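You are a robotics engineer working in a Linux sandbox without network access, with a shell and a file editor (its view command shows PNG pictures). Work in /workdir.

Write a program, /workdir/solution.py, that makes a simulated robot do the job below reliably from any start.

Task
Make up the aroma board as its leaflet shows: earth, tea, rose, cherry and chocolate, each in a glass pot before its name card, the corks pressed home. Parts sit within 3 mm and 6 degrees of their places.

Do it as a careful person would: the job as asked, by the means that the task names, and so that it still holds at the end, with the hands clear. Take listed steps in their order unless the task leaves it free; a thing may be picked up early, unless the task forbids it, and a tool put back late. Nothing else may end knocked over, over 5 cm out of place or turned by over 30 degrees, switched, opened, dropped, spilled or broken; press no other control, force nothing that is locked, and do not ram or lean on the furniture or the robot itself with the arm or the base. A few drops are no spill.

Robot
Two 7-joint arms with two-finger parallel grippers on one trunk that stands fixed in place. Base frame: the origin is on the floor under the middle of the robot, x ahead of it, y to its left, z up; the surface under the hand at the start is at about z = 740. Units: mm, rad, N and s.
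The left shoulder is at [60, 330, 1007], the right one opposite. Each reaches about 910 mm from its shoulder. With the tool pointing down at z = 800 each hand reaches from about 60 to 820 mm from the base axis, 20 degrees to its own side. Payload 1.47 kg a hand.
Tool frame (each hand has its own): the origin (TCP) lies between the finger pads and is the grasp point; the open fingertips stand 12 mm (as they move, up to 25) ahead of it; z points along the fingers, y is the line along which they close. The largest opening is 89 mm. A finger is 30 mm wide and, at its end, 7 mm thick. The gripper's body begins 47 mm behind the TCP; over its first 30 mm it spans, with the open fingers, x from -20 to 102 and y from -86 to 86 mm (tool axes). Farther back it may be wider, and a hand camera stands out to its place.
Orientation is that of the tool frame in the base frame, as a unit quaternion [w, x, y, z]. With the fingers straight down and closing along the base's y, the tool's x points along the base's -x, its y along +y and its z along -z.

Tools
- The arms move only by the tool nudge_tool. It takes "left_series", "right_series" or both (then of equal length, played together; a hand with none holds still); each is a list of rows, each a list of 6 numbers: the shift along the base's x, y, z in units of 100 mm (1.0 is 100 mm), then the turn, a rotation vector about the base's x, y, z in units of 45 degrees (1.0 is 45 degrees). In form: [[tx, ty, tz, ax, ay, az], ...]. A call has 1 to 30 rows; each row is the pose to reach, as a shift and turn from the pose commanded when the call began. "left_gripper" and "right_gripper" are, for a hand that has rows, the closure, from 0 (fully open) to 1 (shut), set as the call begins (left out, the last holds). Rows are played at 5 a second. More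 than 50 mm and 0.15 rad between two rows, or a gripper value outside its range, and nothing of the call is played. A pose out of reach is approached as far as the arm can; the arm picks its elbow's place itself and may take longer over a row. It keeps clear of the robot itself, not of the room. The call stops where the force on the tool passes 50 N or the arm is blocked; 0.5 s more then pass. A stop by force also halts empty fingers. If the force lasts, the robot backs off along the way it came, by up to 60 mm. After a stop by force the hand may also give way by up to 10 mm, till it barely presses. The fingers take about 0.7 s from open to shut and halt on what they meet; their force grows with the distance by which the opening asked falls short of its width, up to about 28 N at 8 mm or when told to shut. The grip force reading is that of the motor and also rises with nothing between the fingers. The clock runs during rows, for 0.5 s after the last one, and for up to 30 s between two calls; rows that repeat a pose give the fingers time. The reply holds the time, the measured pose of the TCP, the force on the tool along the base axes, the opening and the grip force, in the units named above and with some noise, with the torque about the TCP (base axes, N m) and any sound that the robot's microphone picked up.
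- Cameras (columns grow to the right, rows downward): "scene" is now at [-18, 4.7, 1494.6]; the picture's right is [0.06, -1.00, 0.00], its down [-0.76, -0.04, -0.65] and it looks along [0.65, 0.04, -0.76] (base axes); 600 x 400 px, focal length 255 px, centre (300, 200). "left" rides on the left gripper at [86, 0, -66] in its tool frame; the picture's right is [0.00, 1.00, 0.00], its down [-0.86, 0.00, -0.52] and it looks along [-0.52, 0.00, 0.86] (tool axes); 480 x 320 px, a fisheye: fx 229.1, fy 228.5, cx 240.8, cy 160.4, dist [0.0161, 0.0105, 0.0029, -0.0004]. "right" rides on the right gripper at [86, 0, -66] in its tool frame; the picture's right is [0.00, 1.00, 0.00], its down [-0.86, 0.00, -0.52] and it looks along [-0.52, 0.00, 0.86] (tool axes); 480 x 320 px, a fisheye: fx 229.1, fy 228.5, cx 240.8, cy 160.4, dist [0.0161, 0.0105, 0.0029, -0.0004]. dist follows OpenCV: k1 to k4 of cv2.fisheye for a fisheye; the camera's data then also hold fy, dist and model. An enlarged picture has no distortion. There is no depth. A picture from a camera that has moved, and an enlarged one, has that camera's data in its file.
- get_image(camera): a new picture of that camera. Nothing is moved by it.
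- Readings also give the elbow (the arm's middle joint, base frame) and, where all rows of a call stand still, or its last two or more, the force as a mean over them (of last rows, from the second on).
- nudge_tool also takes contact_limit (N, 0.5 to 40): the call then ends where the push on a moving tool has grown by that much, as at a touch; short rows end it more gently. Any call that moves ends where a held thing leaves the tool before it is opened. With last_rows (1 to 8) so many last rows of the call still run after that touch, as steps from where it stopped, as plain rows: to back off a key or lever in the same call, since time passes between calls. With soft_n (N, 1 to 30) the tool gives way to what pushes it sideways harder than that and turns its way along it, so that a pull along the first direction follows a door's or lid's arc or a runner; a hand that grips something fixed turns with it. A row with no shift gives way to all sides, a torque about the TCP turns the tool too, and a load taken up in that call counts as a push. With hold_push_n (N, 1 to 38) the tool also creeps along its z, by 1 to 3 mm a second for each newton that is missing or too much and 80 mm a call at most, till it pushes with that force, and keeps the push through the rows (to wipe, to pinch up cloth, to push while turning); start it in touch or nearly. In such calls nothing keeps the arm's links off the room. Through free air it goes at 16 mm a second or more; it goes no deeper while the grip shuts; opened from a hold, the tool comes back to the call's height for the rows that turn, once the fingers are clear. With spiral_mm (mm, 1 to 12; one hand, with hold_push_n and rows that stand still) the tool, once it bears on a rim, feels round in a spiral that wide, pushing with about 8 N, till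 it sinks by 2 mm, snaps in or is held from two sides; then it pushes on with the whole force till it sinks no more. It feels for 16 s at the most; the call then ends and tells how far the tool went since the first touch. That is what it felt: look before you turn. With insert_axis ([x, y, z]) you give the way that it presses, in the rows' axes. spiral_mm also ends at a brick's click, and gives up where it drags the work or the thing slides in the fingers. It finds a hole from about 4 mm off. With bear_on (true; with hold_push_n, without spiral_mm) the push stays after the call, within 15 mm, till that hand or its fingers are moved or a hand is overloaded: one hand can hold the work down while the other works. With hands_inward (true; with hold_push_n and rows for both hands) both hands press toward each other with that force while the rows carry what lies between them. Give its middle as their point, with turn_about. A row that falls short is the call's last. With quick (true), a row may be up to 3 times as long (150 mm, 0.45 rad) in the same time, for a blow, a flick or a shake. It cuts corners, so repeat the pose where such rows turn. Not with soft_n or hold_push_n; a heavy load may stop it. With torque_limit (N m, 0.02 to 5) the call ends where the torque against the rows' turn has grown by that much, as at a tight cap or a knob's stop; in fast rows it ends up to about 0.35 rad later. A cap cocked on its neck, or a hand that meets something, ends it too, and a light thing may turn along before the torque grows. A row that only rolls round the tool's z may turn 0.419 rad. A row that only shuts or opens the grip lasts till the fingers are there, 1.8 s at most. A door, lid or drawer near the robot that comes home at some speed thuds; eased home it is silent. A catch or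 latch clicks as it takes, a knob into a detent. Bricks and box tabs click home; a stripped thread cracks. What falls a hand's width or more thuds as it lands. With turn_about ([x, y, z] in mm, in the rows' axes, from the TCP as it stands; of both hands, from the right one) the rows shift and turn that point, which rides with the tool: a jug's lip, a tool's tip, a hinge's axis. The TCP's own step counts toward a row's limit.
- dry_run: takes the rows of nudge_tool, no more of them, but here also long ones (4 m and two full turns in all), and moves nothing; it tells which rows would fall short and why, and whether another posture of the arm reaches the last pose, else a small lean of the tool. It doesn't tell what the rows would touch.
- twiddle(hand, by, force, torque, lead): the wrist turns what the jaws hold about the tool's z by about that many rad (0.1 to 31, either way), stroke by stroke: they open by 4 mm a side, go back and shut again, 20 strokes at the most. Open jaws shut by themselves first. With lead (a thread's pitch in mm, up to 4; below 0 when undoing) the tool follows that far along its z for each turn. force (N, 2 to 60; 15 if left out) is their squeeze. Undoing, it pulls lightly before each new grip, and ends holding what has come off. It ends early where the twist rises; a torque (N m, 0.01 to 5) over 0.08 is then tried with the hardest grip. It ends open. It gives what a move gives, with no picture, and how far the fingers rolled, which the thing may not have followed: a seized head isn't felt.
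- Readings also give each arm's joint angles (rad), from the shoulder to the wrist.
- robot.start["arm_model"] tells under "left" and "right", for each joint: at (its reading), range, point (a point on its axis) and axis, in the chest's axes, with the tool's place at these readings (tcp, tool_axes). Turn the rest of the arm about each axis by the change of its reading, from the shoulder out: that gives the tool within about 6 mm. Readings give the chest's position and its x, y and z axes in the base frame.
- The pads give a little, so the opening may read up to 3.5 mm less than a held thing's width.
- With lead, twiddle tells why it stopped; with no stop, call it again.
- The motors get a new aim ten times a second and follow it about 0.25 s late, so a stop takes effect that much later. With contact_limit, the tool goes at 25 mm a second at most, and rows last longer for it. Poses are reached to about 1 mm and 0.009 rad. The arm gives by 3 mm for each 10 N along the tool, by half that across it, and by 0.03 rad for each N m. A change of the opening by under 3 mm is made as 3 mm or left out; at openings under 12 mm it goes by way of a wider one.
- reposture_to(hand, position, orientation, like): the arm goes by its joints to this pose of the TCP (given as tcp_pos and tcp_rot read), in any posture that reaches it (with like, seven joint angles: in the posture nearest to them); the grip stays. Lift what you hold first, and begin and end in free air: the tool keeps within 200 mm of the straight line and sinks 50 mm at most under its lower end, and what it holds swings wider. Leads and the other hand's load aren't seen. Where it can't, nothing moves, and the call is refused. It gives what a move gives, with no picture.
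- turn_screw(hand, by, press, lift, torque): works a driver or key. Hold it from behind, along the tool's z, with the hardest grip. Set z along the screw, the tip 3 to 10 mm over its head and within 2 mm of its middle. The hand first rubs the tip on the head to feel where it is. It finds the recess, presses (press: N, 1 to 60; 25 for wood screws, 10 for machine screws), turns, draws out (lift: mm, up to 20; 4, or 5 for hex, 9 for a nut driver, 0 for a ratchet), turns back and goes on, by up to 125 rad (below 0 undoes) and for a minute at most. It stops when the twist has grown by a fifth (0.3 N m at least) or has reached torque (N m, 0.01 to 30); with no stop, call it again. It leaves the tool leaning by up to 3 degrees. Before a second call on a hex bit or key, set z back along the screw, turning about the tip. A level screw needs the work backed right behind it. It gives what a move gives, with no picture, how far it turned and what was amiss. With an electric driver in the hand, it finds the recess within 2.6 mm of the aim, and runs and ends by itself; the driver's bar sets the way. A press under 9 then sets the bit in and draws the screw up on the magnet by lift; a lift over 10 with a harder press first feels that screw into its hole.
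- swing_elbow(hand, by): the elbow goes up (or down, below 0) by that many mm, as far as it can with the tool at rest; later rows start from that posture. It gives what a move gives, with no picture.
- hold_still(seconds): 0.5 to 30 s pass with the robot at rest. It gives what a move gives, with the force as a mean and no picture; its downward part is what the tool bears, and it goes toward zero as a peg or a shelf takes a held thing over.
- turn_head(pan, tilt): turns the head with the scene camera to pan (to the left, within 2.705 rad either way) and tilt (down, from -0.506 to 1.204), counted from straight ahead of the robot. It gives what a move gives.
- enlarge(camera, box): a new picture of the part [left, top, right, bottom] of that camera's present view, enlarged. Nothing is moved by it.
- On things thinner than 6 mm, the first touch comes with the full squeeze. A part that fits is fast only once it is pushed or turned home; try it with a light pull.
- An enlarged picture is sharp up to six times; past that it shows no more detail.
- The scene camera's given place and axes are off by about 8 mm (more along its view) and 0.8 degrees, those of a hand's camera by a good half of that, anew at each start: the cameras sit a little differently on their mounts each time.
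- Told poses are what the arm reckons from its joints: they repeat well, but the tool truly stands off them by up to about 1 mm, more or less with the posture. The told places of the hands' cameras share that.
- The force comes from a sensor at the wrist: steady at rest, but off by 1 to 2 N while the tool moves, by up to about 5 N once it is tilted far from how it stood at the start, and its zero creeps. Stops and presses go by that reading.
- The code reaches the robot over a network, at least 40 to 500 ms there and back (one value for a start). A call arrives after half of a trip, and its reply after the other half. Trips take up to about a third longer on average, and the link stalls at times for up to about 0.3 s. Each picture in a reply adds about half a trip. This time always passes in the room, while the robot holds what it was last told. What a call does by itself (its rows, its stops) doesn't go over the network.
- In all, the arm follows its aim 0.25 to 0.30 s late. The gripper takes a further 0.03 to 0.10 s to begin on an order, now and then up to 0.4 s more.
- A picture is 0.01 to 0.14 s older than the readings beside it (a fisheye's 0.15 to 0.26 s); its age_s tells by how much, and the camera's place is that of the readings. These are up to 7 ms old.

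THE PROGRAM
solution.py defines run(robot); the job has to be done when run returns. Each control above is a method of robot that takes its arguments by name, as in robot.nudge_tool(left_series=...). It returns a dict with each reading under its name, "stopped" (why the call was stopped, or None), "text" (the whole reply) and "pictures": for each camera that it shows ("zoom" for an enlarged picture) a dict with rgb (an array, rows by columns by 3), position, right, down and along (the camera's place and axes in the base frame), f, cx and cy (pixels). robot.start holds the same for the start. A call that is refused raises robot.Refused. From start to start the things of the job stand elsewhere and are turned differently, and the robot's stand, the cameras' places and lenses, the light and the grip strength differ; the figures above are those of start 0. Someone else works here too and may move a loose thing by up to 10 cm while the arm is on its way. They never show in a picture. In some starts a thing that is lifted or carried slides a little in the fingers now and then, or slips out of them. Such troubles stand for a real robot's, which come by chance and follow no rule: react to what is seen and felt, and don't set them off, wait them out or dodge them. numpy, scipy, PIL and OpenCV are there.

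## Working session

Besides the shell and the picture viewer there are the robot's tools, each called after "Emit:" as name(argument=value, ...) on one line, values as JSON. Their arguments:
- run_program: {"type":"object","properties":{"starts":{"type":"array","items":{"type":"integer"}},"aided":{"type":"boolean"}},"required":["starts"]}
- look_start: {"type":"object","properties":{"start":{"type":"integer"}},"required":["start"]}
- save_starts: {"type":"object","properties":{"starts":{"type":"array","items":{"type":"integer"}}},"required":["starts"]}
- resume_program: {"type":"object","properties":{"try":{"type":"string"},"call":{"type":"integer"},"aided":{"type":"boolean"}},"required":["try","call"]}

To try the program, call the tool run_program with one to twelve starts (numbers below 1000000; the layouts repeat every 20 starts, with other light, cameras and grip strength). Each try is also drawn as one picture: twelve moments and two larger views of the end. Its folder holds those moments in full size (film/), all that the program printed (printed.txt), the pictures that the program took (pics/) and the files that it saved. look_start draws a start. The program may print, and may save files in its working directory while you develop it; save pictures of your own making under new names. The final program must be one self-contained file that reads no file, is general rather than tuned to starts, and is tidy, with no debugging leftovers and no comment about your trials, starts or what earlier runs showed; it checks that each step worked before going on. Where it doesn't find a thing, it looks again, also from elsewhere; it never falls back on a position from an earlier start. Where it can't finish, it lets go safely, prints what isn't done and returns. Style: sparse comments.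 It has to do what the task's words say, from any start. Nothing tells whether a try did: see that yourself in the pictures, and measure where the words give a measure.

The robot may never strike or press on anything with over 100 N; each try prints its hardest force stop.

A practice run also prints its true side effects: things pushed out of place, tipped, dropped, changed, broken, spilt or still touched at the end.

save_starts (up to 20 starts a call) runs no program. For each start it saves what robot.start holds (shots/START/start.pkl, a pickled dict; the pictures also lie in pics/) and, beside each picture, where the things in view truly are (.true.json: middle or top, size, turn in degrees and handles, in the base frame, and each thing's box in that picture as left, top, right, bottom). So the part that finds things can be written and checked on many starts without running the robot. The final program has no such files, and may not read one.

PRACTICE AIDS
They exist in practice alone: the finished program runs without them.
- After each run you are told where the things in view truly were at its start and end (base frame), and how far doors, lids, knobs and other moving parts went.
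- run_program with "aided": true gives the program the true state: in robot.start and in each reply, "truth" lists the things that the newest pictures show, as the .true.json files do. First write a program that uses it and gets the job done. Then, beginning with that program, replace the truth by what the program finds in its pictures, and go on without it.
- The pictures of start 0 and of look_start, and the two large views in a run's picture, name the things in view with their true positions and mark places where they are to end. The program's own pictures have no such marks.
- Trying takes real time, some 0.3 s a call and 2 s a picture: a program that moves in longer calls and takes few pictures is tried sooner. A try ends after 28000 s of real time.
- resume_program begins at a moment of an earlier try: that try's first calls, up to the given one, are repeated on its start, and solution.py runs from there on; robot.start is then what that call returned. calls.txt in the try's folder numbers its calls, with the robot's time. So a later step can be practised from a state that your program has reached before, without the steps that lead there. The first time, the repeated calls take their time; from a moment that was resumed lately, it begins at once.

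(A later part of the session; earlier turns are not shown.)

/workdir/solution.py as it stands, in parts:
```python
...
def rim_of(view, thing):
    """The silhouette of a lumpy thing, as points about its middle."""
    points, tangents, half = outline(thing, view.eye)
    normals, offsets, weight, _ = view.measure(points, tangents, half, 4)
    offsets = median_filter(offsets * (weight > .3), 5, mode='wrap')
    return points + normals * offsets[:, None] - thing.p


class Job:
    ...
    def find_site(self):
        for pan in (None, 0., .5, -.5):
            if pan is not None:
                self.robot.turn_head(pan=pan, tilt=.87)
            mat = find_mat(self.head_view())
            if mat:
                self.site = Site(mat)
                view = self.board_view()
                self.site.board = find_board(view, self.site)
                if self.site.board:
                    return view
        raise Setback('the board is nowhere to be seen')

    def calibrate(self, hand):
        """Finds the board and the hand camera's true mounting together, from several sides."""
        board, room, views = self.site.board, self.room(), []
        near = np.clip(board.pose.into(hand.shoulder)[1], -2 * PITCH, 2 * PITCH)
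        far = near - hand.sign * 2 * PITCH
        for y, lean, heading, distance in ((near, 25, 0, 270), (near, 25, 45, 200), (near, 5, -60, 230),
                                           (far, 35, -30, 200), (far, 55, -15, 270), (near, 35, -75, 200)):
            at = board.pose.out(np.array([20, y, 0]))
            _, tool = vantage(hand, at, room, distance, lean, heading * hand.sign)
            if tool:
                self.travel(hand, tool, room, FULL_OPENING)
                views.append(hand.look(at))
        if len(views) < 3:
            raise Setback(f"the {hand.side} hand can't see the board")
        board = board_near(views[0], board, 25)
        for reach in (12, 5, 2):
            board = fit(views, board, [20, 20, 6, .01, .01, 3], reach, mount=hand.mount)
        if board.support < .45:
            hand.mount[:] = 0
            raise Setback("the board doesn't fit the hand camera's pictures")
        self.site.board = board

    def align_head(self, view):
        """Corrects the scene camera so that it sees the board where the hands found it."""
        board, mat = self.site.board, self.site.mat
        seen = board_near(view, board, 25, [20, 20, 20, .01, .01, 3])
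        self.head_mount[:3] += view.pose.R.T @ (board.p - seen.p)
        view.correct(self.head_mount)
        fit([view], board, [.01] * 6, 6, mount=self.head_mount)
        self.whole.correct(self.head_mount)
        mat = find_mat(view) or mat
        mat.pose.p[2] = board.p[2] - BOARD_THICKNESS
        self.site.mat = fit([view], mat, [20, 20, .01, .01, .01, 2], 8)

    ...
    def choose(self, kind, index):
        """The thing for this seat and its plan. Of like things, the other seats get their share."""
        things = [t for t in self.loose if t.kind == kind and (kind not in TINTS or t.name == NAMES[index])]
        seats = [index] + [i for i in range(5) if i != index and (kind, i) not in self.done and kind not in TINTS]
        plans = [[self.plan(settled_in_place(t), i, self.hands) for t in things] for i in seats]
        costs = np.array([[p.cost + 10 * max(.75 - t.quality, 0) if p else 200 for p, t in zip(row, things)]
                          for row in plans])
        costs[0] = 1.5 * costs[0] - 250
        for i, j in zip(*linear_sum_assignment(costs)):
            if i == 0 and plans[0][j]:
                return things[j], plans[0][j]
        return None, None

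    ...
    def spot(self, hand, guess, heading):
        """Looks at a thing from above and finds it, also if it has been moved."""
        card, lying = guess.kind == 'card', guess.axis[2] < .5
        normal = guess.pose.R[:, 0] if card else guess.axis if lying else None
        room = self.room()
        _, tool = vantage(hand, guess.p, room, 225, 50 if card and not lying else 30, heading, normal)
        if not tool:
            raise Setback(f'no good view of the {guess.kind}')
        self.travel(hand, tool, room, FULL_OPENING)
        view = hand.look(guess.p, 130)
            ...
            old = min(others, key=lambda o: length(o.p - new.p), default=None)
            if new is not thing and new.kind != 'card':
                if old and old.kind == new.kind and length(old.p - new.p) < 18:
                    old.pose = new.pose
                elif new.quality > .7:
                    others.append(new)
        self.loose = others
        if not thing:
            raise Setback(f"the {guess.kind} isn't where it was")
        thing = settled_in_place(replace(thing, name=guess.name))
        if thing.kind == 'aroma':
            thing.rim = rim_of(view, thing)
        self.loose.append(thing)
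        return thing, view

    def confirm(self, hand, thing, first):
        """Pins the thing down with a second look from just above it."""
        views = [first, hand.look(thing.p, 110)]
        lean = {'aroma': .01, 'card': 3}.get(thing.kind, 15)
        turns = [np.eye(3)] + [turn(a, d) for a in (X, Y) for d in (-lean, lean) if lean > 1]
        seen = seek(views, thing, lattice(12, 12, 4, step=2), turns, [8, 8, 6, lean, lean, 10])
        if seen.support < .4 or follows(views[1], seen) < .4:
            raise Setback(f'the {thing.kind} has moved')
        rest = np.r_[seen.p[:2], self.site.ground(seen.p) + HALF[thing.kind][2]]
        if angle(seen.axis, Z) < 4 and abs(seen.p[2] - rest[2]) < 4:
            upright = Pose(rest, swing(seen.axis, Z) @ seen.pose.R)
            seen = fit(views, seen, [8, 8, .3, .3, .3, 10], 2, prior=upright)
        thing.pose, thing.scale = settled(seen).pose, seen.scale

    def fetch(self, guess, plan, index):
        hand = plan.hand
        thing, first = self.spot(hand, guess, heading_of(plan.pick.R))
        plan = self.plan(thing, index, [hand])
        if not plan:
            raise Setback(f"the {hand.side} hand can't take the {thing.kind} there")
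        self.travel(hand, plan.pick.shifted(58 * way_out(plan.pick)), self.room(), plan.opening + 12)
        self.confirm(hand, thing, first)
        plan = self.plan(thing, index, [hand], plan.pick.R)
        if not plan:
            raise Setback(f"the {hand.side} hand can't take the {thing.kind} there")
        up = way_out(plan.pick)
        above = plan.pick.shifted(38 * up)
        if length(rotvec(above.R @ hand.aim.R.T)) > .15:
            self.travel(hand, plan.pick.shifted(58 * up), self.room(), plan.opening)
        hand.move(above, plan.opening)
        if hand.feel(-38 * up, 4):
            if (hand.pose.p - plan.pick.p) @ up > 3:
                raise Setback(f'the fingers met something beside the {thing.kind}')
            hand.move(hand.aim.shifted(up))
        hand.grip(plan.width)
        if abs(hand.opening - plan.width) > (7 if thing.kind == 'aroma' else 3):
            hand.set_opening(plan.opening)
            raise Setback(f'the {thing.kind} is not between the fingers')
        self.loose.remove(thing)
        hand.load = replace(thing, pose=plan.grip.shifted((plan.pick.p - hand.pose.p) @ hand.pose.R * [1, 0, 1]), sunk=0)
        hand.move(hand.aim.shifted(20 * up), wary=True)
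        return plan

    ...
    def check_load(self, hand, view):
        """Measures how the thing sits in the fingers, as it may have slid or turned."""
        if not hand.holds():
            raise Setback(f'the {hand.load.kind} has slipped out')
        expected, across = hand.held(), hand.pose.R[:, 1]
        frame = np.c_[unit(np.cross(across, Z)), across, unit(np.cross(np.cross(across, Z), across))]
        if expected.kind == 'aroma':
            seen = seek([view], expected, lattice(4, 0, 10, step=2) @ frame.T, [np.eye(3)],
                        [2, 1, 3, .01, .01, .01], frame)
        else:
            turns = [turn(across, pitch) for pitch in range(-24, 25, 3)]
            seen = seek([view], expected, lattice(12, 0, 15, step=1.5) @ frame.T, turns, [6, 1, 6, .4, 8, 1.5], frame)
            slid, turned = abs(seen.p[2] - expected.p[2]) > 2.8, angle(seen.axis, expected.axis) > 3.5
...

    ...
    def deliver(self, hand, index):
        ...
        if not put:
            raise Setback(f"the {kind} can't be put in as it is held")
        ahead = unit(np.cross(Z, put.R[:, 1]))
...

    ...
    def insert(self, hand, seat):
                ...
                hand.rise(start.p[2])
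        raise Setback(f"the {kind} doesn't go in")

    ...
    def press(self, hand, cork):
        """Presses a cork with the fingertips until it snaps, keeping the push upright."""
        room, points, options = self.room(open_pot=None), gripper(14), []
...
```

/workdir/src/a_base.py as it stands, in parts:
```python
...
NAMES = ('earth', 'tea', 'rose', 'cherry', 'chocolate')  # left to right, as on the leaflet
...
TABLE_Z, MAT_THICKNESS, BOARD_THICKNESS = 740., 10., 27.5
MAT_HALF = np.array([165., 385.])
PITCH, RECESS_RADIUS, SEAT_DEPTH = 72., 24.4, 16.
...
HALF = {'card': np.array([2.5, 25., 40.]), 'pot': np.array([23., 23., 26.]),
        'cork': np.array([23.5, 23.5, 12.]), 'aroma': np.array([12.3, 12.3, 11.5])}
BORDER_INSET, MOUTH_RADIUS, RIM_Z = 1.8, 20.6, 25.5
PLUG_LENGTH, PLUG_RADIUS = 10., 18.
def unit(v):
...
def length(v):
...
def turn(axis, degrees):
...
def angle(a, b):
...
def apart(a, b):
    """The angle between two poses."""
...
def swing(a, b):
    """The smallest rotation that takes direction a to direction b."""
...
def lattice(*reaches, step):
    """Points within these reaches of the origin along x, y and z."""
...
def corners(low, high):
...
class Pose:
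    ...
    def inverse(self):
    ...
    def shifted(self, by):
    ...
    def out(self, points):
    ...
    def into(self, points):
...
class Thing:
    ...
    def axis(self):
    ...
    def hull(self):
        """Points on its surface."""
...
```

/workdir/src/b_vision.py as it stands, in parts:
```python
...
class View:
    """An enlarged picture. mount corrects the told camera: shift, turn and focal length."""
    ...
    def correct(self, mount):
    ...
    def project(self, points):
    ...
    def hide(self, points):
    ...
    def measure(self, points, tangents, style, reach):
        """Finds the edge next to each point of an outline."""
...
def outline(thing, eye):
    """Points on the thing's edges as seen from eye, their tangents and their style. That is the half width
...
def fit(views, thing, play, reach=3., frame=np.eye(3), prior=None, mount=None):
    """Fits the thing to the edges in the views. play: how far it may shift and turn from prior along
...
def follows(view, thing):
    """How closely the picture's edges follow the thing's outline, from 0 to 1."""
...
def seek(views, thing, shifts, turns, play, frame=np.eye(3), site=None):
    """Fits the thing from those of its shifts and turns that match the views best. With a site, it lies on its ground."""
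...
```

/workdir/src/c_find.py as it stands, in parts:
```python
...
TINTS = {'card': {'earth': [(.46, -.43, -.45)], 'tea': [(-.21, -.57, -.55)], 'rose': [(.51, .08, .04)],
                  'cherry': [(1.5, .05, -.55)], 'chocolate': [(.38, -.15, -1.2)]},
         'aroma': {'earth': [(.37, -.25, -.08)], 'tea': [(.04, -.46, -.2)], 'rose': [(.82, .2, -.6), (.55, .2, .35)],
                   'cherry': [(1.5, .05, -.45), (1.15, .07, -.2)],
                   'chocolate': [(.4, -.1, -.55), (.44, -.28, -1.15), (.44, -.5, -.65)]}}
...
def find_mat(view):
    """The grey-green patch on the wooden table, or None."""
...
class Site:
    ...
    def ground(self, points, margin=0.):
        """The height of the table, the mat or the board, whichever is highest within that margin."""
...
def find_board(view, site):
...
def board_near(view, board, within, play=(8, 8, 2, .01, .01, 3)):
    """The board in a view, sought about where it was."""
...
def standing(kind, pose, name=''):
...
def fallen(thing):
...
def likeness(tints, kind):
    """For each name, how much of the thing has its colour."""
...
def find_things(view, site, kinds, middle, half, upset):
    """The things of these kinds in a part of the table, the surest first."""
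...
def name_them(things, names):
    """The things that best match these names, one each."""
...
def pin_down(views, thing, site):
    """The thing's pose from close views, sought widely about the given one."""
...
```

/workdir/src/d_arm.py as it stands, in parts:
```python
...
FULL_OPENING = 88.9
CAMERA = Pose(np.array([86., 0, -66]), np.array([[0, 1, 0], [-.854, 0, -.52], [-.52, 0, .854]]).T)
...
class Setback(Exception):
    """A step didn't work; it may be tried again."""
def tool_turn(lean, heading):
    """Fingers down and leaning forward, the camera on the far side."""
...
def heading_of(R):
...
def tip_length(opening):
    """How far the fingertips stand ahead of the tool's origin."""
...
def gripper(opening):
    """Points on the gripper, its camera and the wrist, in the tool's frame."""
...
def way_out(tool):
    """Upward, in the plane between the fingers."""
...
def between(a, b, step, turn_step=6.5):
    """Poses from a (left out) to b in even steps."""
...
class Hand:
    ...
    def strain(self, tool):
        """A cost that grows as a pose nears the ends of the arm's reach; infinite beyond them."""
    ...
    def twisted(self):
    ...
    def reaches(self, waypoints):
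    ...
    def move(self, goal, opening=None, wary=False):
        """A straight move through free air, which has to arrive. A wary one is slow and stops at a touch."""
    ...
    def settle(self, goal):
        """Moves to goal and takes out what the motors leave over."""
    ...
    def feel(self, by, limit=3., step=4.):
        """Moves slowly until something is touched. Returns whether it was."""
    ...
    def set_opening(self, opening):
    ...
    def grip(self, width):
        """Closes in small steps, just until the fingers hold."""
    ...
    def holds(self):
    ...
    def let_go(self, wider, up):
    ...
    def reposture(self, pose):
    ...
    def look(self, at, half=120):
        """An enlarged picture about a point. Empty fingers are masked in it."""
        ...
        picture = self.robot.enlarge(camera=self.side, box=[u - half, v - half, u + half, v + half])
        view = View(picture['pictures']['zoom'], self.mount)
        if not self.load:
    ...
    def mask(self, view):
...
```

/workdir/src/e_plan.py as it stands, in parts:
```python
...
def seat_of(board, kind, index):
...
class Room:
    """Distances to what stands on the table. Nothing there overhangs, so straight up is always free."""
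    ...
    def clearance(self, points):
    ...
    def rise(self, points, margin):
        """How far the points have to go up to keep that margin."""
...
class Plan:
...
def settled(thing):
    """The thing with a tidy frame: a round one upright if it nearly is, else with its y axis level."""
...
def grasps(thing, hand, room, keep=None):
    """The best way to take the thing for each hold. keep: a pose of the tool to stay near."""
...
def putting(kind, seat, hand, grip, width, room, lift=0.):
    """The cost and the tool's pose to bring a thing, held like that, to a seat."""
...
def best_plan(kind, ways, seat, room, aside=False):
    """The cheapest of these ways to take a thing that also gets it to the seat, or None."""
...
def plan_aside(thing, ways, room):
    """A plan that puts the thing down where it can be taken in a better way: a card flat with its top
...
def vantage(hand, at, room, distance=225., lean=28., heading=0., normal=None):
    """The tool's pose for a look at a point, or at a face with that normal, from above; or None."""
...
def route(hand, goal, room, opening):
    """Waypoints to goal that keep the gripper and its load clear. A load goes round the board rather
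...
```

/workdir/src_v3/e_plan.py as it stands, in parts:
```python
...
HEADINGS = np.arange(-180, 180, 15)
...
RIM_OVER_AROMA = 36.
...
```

```bash
cd /workdir && cat > src/f_job.py <<'E'


# ---------------------------------------------------------------- keeping track of the table

STEPS = ('card', 'pot', 'aroma', 'cork')


def rim_of(view, thing):
    """The silhouette of a lumpy thing, as points about its middle."""
    points, tangents, style = outline(thing, view.eye)
    normals, offsets, weight, _ = view.measure(points, tangents, style, 4)
    offsets = median_filter(offsets * (weight > .3), 5, mode='wrap')
    return points + normals * offsets[:, None] - thing.p


def overlap(a, b):
    return length(a.p - b.p) < .7 * (min(a.half[1], 18) + min(b.half[1], 18)) + 4 * (a.kind == b.kind)


class Bench:
    """The robot at the table: what stands where, and how to get about."""

    def __init__(self, robot):
        self.robot = robot
        self.hands = [Hand(robot, 'left'), Hand(robot, 'right')]
        self.head, self.head_mount = None, np.zeros(7)
        self.site = None
        self.loose = []
        self.done = set()  # (kind, index of the seat)
        self.ghosts = []  # what a closer look didn't bear out
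        self.upset = set()  # kinds of which one may have fallen over

    def seat(self, kind, index):
        return seat_of(self.site.board, kind, index)

    def seated(self):
        return [standing(kind, self.seat(kind, i)) for kind, i in sorted(self.done) if kind != 'aroma']

    def room(self, without=None):
        return Room(self.site, [t for t in self.loose if t is not without] + self.seated())

    def vacant(self, kind):
        return [i for i in range(len(NAMES)) if (kind, i) not in self.done]

    def park(self, *hands):
        for hand in hands:
            if length(hand.aim.p - hand.home.p) > 8:
                hand.rise(TABLE_Z + 230)
                if not hand.reposture(hand.home):
                    hand.move(hand.home)

    def travel(self, hand, goal, opening=None):
        self.park(*(other for other in self.hands if other is not hand))
        room, width = self.room(), opening or hand.opening
        path = route(hand, goal, room, width)
        if (hand.twisted() and not hand.load and apart(goal, hand.aim) > 20) or not hand.reaches(path):
            hand.rise(TABLE_Z + 240)
            if not hand.reposture(goal.shifted(max(TABLE_Z + 240 - goal.p[2], 0) * Z)):
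                self.park(hand)
            path = route(hand, goal, room, width)
        for pose in path[:-1]:
            hand.move(pose, opening)
        sinking = length((goal.p - hand.aim.p)[:2]) < 6 and goal.p[2] < hand.aim.p[2] - 2
        hand.move(goal, opening, sinking and bool(hand.load or room.clearance(goal.out(gripper(round(width)))) < 20))

    def view_of(self, hand, at, half, *how):
        """Takes the hand's camera to a vantage on a point and looks at it."""
        tool = vantage(hand, at, self.room(), *how)
        if not tool:
            raise Setback(f'the {hand.side} hand gets no good view')
        self.travel(hand, tool, FULL_OPENING)
        return hand.look(at, half)

    def nearer_hand(self, at):
        return min(self.hands, key=lambda hand: length(at - hand.shoulder))

    def head_view(self, middle, half):
        """The scene camera's picture of a part of the table."""
        pixels = self.head.project(middle + corners([*-half, 0], [*half, 0]))
        size = np.array(self.head.blind.shape[::-1])
        half = size / 2 * min((np.ptp(pixels, axis=0) / size).max(), 1)
        middle = np.clip((pixels.min(0) + pixels.max(0)) / 2, half, size - half)
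        box = np.r_[middle - half, middle + half].round().astype(int).tolist()
        return View(self.robot.enlarge(camera='scene', box=box)['pictures']['zoom'], self.head_mount)

    def find_site(self):
        for pan in (None, 0., .5, -.5):
            if pan is not None:
                self.robot.turn_head(pan=pan, tilt=.87)
            self.head = View(self.robot.get_image(camera='scene')['pictures']['scene'], self.head_mount)
            mat = find_mat(self.head)
            if mat:
                site, view = Site(mat), self.head_view(mat.p, MAT_HALF + 20)
                site.board = find_board(view, site)
                if site.board:
                    self.site = site
                    return view
        raise Setback('the board is nowhere to be seen')

    def calibrate(self, hand):
        """Finds the board and the hand camera's true mounting together, from several sides."""
        board, views = self.site.board, []
        near = np.clip(board.pose.into(hand.shoulder)[1], -2 * PITCH, 2 * PITCH)
        far = near - hand.sign * 2 * PITCH
        for y, lean, heading, distance in ((near, 25, 0, 270), (near, 25, 45, 200), (near, 5, -60, 230),
                                           (far, 35, -30, 200), (far, 55, -15, 270), (near, 35, -75, 200)):
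            with suppress(Setback):
                at = board.pose.out(np.array([20, y, 0]))
                views.append(self.view_of(hand, at, 120, distance, lean, heading * hand.sign))
        if len(views) < 3:
            raise Setback(f"the {hand.side} hand can't see the board")
        board = board_near(views[0], board, 25)
        for reach in (12, 5, 2):
            board = fit(views, board, [20, 20, 6, .01, .01, 3], reach, mount=hand.mount)
        if board.support < .45:
            hand.mount[:] = 0
            raise Setback("the board doesn't fit the hand camera's pictures")
        self.site.board = board

    def align_head(self, view):
        """Corrects the scene camera so that it sees the board where the hands found it."""
        board = self.site.board
        seen = board_near(view, board, 25, [20, 20, 20, .01, .01, 3])
        self.head_mount[:3] += view.pose.R.T @ (board.p - seen.p)
        view.correct(self.head_mount)
        fit([view], board, [.01] * 6, 6, mount=self.head_mount)
        self.head.correct(self.head_mount)
        mat = find_mat(view) or self.site.mat
        mat.pose.p[2] = board.p[2] - BOARD_THICKNESS
        self.site.mat = fit([view], mat, [20, 20, .01, .01, .01, 2], 8)

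    def prepare(self):
        self.park(*self.hands)
        view = self.find_site()
        self.loose = self.things_in(view, self.site.mat.p, MAT_HALF + 20)
        for hand in self.hands:
            self.calibrate(hand)
        self.align_head(view)
        self.survey()
        self.site.holders = tuple(t.pose for t in self.loose if t.kind == 'card')

    def things_in(self, view, middle, half, kinds=STEPS):
        for thing in self.seated() + [t for t in self.loose if t.kind not in kinds]:
            view.hide(thing.hull())
        found = find_things(view, self.site, [kind for kind in kinds if self.vacant(kind)], middle, half, self.upset)
        return [settled(t) for t in found
                if t.quality > .75 or not any(t.kind == ghost.kind and overlap(t, ghost) for ghost in self.ghosts)]

    def survey(self):
        """Takes stock from the head: of each kind, no more things than are still to be placed."""
        self.park(*self.hands)
        found, kept, half = [t for t in self.loose if t.close and t.quality > .6], [], np.array([260, 230])
        for y in (0, -360, 360):
            middle = self.site.mat.pose.out(np.array([-50, y, 10]))
            view = self.head_view(middle, half)
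            if y == 0:
                board = board_near(view, self.site.board, 110)
                if board.support > .3 and length(board.p - self.site.board.p) > 5:
                    self.site.board = board
            found += self.things_in(view, middle, half - [20, 10])
        for thing in sorted(found, key=lambda t: -t.quality - t.close):
            if not any(overlap(thing, other) for other in kept):
                kept.append(thing)
        self.loose = []
        for kind in STEPS:
            things, seats = sorted((t for t in kept if t.kind == kind), key=lambda t: -t.quality), self.vacant(kind)
            self.loose += name_them(things, [NAMES[i] for i in seats]) if kind in TINTS else things[:len(seats)]

    def take_in(self, found):
        """Brings the loose things up to date with what a hand's camera found."""
        for new in found:
            old = [t for t in self.loose if overlap(t, new)]
            if new.quality > max((t.quality - .25 * (t.kind == new.kind) for t in old), default=.55):
                self.loose = [t for t in self.loose if t not in old] + [replace(new, close=True)]

    def scan(self, at, kind, *how):
        """Looks over a part of the table with the nearer hand."""
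        with suppress(Setback):
            view = self.view_of(self.nearer_hand(at), at, 150, *how)
            self.take_in(self.things_in(view, at, 170, {kind, 'pot', 'cork', 'aroma'}))

    def sweep_places(self, near):
        places = [self.site.mat.pose.out(np.array([x, y * side, 10.])) for side in (1, -1) for x, y in (
            (-190, 90), (90, 90), (100, 330), (-150, 330), (-340, 150), (-20, 520), (-260, 520))]
        return sorted(places, key=lambda place: length(place - near))
E
cat > src/g_job.py <<'E'


# ---------------------------------------------------------------- the job

ENTRY_DEPTH = {'card': SEAT_DEPTH, 'pot': SEAT_DEPTH, 'cork': PLUG_LENGTH}
NUDGES = np.array([(0, 0), (0, 0), (1, 0), (-1, 0), (0, 1), (0, -1), (1, 1), (-1, -1), (1, -1), (-1, 1), (2, 0), (-2, 0)])


class Job(Bench):
    def __init__(self, robot):
        super().__init__(robot)
        self.pressed = set()
        self.lost = None

    # ------------------------------------------------------------ choosing

    def plan(self, thing, index, hands, keep=None):
        room = self.room(thing)
        ways = [way for hand in hands for way in grasps(thing, hand, room, keep)]
        return best_plan(thing.kind, ways, self.seat(thing.kind, index), room) or plan_aside(thing, ways, room)

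    def choose(self, kind, index):
        """The thing for this seat and its plan. Of like things, the other seats get their share."""
        things, seats = [t for t in self.loose if t.kind == kind], [index]
        if kind in TINTS:
            named = name_them(things, [NAMES[i] for i in self.vacant(kind)])
            things = [t for t in named if t.name == NAMES[index]]
        else:
            seats += [i for i in self.vacant(kind) if i != index]
        plans = [[self.plan(t, i, self.hands) for t in things] for i in seats]
        costs = np.array([[p.cost + 10 * max(.75 - t.quality, 0) + 8 * t.balked if p else 200
                           for p, t in zip(row, things)] for row in plans])
        costs[0] = 1.5 * costs[0] - 250
        for i, j in zip(*linear_sum_assignment(costs)):
            if i == 0 and plans[0][j]:
                return things[j], plans[0][j]
        return None

    def look_for(self, lost):
        """Looks for a thing about the place where it was last known to be."""
        self.upset.add(lost.kind)
        at = np.r_[lost.p[:2], self.site.ground(lost.p) + 10]
        for how in ((280, 20, 0), (280, 25, 60), (280, 25, -60)):
            self.scan(at, lost.kind, *how)
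            if sum(t.kind == lost.kind and t.quality > .6 for t in self.loose) >= len(self.vacant(lost.kind)):
                return
        self.audit(lost.kind)
        self.survey()

    def search(self, kind, index, near):
        """Looks ever more closely until there is a thing for this seat, and a way to take it."""
        known = [t.p for t in self.loose if t.kind == kind and t.name in ('', NAMES[index])]
        looks = [self.survey] + [partial(self.scan, at, kind, 240, 30) for at in known]
        looks += [partial(self.scan, at, kind, 300, 35) for at in self.sweep_places(near)]
        choice = self.choose(kind, index)
        while looks and not choice:
            self.upset.add(kind)
            looks.pop(0)()
            choice = self.choose(kind, index)
        if not choice:
            self.ghosts = []
        return choice

    # ------------------------------------------------------------ picking up

    def spot(self, hand, guess, heading):
        """Looks at a thing from above and finds it, also if it has been moved."""
        normal = guess.pose.R[:, 0] if guess.kind == 'card' else guess.axis if abs(guess.axis[2]) < .5 else None
        view = self.view_of(hand, guess.p, 130, 225, 50 if guess.sunk else 30, heading, normal)
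        self.loose.remove(guess)
        found = self.things_in(view, guess.p, 140, {guess.kind, 'pot', 'cork', 'aroma'})
        like = [t for t in found if t.kind == guess.kind and (t.quality > .58 or t.support > .6)]
        if guess.kind in TINTS:
            like = [t for t in like if t.likeness[NAMES.index(guess.name)] > max(.08, .6 * t.likeness.max())]
        else:
            like = [t for t in like if not any(overlap(t, other) for other in self.loose)]
        thing = min(like, key=lambda t: length(t.p - guess.p) - 150 * t.quality, default=None)
        self.take_in([t for t in found if t is not thing and t.kind != 'card'])
        if not thing:
            self.ghosts.append(guess)
            self.lost = guess
            raise Setback(f"the {guess.kind} isn't where it was")
        thing = replace(thing, name=guess.name, close=True, balked=guess.balked + 1)
        if thing.kind == 'card':
            thing = pin_down([view], thing, self.site)
        if thing.kind == 'aroma':
            thing.rim = rim_of(view, thing)
        self.loose = [t for t in self.loose if not overlap(t, thing)] + [thing]
        return thing, view

    def confirm(self, hand, thing, first):
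        """Pins the thing down with a second look from just above it."""
        views = [first, hand.look(thing.p, 110)]
        seen = pin_down(views, thing, self.site)
        if seen.support < .4 or follows(views[1], seen) < .4:
            raise Setback(f'the {thing.kind} has moved')
        rest = np.r_[seen.p[:2], self.site.ground(seen.p) + HALF[thing.kind][2]]
        if angle(seen.axis, Z) < 7 and abs(seen.p[2] - rest[2]) < 4:
            upright = Pose(rest, swing(seen.axis, Z) @ seen.pose.R)
            seen = fit(views, seen, [8, 8, .3, .3, .3, 10], 2, prior=upright)
        thing.pose, thing.scale = settled(seen).pose, seen.scale

    def fetch(self, guess, plan, index):
        hand, heading = plan.hand, heading_of(plan.pick.R)
        thing, first = self.spot(hand, guess, heading)
        plan = self.plan(thing, index, [hand])
        above = plan.pick.shifted(58 * way_out(plan.pick)) if plan else vantage(hand, thing.p, self.room(), 190, 10, heading + 60)
        if above:
            self.travel(hand, above, min(plan.opening + 12, FULL_OPENING) if plan else None)
            self.confirm(hand, thing, first)
            plan = self.plan(thing, index, [hand], above)
        if not plan:
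            raise Setback(f"the {hand.side} hand can't take the {thing.kind} there")
        up = way_out(plan.pick)
        if apart(plan.pick, hand.aim) > 8 or length(np.cross(plan.pick.p - hand.aim.p, up)) > 15:
            self.travel(hand, plan.pick.shifted(58 * up), plan.opening)
        hand.move(plan.pick.shifted(38 * up), plan.opening)
        self.close_on(hand, thing, plan)
        self.loose.remove(thing)
        hand.load = replace(thing, pose=plan.grip.shifted((plan.pick.p - hand.pose.p) @ hand.pose.R * [1, 0, 1]), sunk=0)
        hand.move(hand.aim.shifted(20 * up), wary=True)
        return plan

    def close_on(self, hand, thing, plan):
        """Lowers the fingers round the thing and shuts them. Beside a fallen card they feel for the ground."""
        up, growth = way_out(plan.pick), tip_length(plan.width) - tip_length(plan.opening) + .3
        beyond = (growth + 1.5) * fallen(thing)
        if hand.feel(plan.pick.p - beyond * up - hand.aim.p, 4, 2.5 if fallen(thing) else 4):
            if (hand.pose.p - plan.pick.p) @ up > 3 + 2 * fallen(thing):
                raise Setback(f'the fingers met something beside the {thing.kind}')
            hand.move(hand.aim.shifted((growth if fallen(thing) else 1) * up))
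        elif beyond:
            hand.move(plan.pick)
        hand.grip(plan.width)
        if abs(hand.opening - plan.width) > (7 if thing.kind == 'aroma' else 3) or not hand.holds():
            hand.set_opening(plan.opening)
            raise Setback(f'the {thing.kind} is not between the fingers')

    # ------------------------------------------------------------ putting in

    def check_load(self, hand, view):
        """Measures how the thing sits in the fingers, as it may have slid or turned."""
        expected, across = hand.held(), hand.pose.R[:, 1]
        level = unit(np.cross(across, Z))
        frame, skew = np.c_[level, across, np.cross(level, across)], 4 if expected.kind == 'card' else 1
        turns = [turn(across, pitch) @ turn(expected.axis, yaw)
                 for pitch in range(-27, 28, 3) for yaw in ((-6, 0, 6) if expected.kind == 'card' else (0,))]
        seen = seek([view], expected, lattice(12, 0, 15, step=1.5) @ frame.T, turns, [6, 1, 6, .4, 8, skew], frame)
        slid, turned = abs(seen.p[2] - expected.p[2]) > 2.8, angle(seen.axis, expected.axis) > 3.5
        play = [6, 1, 6 if slid or turned else .8, .4, 8 if turned else 1.5, skew]
        seen = fit([view], seen, play, 1.5, frame, expected.pose)
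        if seen.support > .5:
            hand.load = replace(seen, pose=hand.pose.inverse() @ seen.pose)

    def find_seat(self, view, kind, index):
        """Where the thing has to go, as this picture shows it; or None."""
        if kind in ('aroma', 'cork'):
            seat = self.seat(kind, index)
            pot = seek([view], Thing('pot', self.seat('pot', index)), lattice(8, 8, 0, step=2), [np.eye(3)],
                       [6, 6, 1, .5, .5, .01])
            return seat.shifted((pot.pose.out(RIM_Z * Z) - seat.p) * [1, 1, 0]) if pot.support > .5 else None
        for thing in self.seated():
            if thing.kind == 'card':
                view.hide(thing.hull())
        board = fit([view], self.site.board, [4, 4, 1, .01, .01, .5], 4)
        if board.support < .6:
            board = max(board, board_near(view, board, 28), key=lambda b: b.support)
        if board.support < .45:
            return None
        self.site.board = board
        return self.seat(kind, index)

    def approach(self, hand, index):
        """Brings the thing next to its seat and measures both in one picture. Returns the tool's pose to seat it."""
        kind, room = hand.load.kind, self.room()
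        lift = RIM_OVER_AROMA + 30 if kind == 'aroma' else ENTRY_DEPTH[kind] + 18
        _, put = putting(kind, self.seat(kind, index), hand, hand.load.pose, hand.opening, room, lift * (kind == 'aroma'))
        if not put:
            raise Setback(f"the {kind} can't be put in as it is held")
        ahead = unit(np.cross(Z, put.R[:, 1]))
        camera = put.R @ (CAMERA.p - hand.load.p) @ ahead
        beside = put.shifted(lift * Z - (np.copysign(12, camera) if kind == 'card' else max(camera - 5, 52)) * ahead)
        points = beside.out(np.vstack([gripper(round(hand.opening)), hand.load.hull() - 6 * beside.R[2]]))
        self.travel(hand, beside.shifted(max(room.rise(points, 11), 0) * Z))
        view = hand.look(hand.pose.out(np.array([0 if camera < 0 else 25, 0, 35])), 135)
        if kind != 'aroma':
            self.check_load(hand, view)
        hand.mask(view)
        seat, held = self.find_seat(view, kind, index), hand.held()
        if not seat:
            self.survey()
            raise Setback(f'the seat for the {kind} is not where it was')
        if kind == 'card':
            righting = seat.R @ turn(Z, 180 * (held.pose.R[:, 0] @ seat.R[:, 0] < 0)) @ held.pose.R.T
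        else:
            righting = swing(held.axis, Z) if kind != 'aroma' else np.eye(3)
        R = righting @ hand.pose.R
        return Pose(seat.p - R @ hand.load.p, R)

    def drop_in(self, hand, index):
        """Holds the aroma in its pot's mouth, the fingertips just clear of the rim."""
        tool = self.approach(hand, index)
        rim = self.seat('aroma', index).p[2] + RIM_OVER_AROMA
        tool = tool.shifted((rim + 2.5 - tool.out(gripper(round(hand.opening)))[:, 2].min()) * Z)
        self.travel(hand, tool)
        hand.settle(tool)

    def insert(self, hand, index):
        """Lowers the thing into its seat; where it meets the seat's edge, it looks again and tries next to that."""
        kind = hand.load.kind
        depth = ENTRY_DEPTH[kind]
        for nudge in NUDGES * (.8 if kind == 'card' else 1.5):
            home = self.approach(hand, index)
            start = home.shifted(np.r_[nudge, depth + 9])
            self.travel(hand, start)
            hand.settle(start)
            hand.snapped = False
            hand.feel(-(depth + 14) * Z, step=1.3 if kind == 'card' else 2.5)
            if 3.5 < hand.pose.p[2] - home.p[2] < depth - 3.5:
                hand.feel((home.p[2] - 8 - hand.aim.p[2]) * Z, 6, 2)
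            if hand.pose.p[2] - home.p[2] < depth / 2:
                return
            hand.rise(start.p[2])
        raise Setback(f"the {kind} doesn't go in")

    def set_down(self, hand, put):
        """Puts the held thing down, with the tool at put."""
        self.travel(hand, put.shifted(16 * Z))
        hand.feel(-30 * Z, step=2.5)
        hand.move(hand.aim.shifted(.5 * Z))
        self.upset.add(hand.load.kind)
        self.loose.append(settled(replace(hand.held(), close=True)))
        hand.let_go(10, 50)

    def put_away(self, hand):
        """Frees a hand: on a free spot or, if there is none, right where it is."""
        way = Plan(0, hand, hand.aim, hand.load.pose, hand.opening, hand.opening)
        plan = plan_aside(hand.held(), [way], self.room())
        self.set_down(hand, plan.put if plan else hand.aim.shifted(self.room().rise(hand.held().hull(), 0) * Z))

    def press(self, hand, cork):
        """Presses a cork with the fingertips until it snaps, keeping the push upright."""
        room, points, options = self.room(), gripper(14), []
        for lean in (0, 10, 20, 30):
            for heading in HEADINGS:
                R = tool_turn(lean, heading)
                tool = Pose(cork.pose.out(cork.half[2] * Z) - R @ [-15 * (lean > 0), 0, tip_length(14)], R)
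                options.append((hand.strain(tool) + lean / 8 + apart(tool, hand.aim) / 60, tool))
        tool = next((t for cost, t in sorted(options, key=lambda o: o[0])
                     if cost < np.inf and room.clearance(t.out(points) + 6 * Z) > 3), None)
        if not tool:
            return False
        self.travel(hand, tool.shifted(20 * Z), 14)
        hand.settle(tool.shifted(6 * Z))
        rest, firm = hand.force, False
        for _ in range(20 * hand.feel(-12 * Z)):
            push = hand.force - rest
            firm = hand.snapped or push[2] > 40
            if firm:
                break
            hand.play([hand.aim.shifted(np.r_[np.clip(.6 * push[:2], -3, 3), -3])] * 3)
        hand.play(between(hand.aim, Pose(hand.pose.p + 2 * Z, hand.aim.R), 8))
        hand.move(tool.shifted(45 * Z))
        return firm

    # ------------------------------------------------------------ checking

    def seen_seated(self, view, kind, index):
        """The thing in its seat as a picture shows it, or None."""
        seat = standing(kind, self.seat(kind, index), NAMES[index])
        if kind == 'aroma':
            seen = seek([view], seat, lattice(8, 8, 0, step=1), [np.eye(3)], [6, 6, 1.5, .01, .01, 2])
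            return seen if seen.support > .5 and length(seen.p - seat.p) < 12 else None
        seen = seek([view], seat, lattice(4, 4, 0, step=1), [np.eye(3)], [6, 6, 3, 4, 4, 2])
        off = seen.p - seat.p
        return seen if seen.support > .6 and max(length(off[:2]), abs(off[2])) < 5 and angle(seen.axis, Z) < 7 else None

    def inspect(self, hand, kind, index, from_here=False):
        """Looks whether a thing sits in its seat, and notes that."""
        at = self.seat(kind, index).p
        seen = from_here and self.seen_seated(hand.look(at, 100), kind, index)
        for lean, heading in ((45 if kind == 'card' else 25, heading_of(hand.aim.R)), (35, -30 * hand.sign)):
            seen = seen or self.seen_seated(self.view_of(hand, at, 100, 200, lean, heading), kind, index)
        self.done = self.done | {(kind, index)} if seen else self.done - {(kind, index)}
        if seen:
            self.loose = [t for t in self.loose if not (t.kind == kind and overlap(t, seen))]
        return seen

    def audit(self, kind):
        """Looks whether a thing has fallen into a seat by itself."""
        for index in self.vacant(kind):
            if self.lost_near(self.seat(kind, index).p):
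                self.inspect(self.nearer_hand(self.seat(kind, index).p), kind, index)

    # ------------------------------------------------------------ the whole
E
```

```text
(no output)
```

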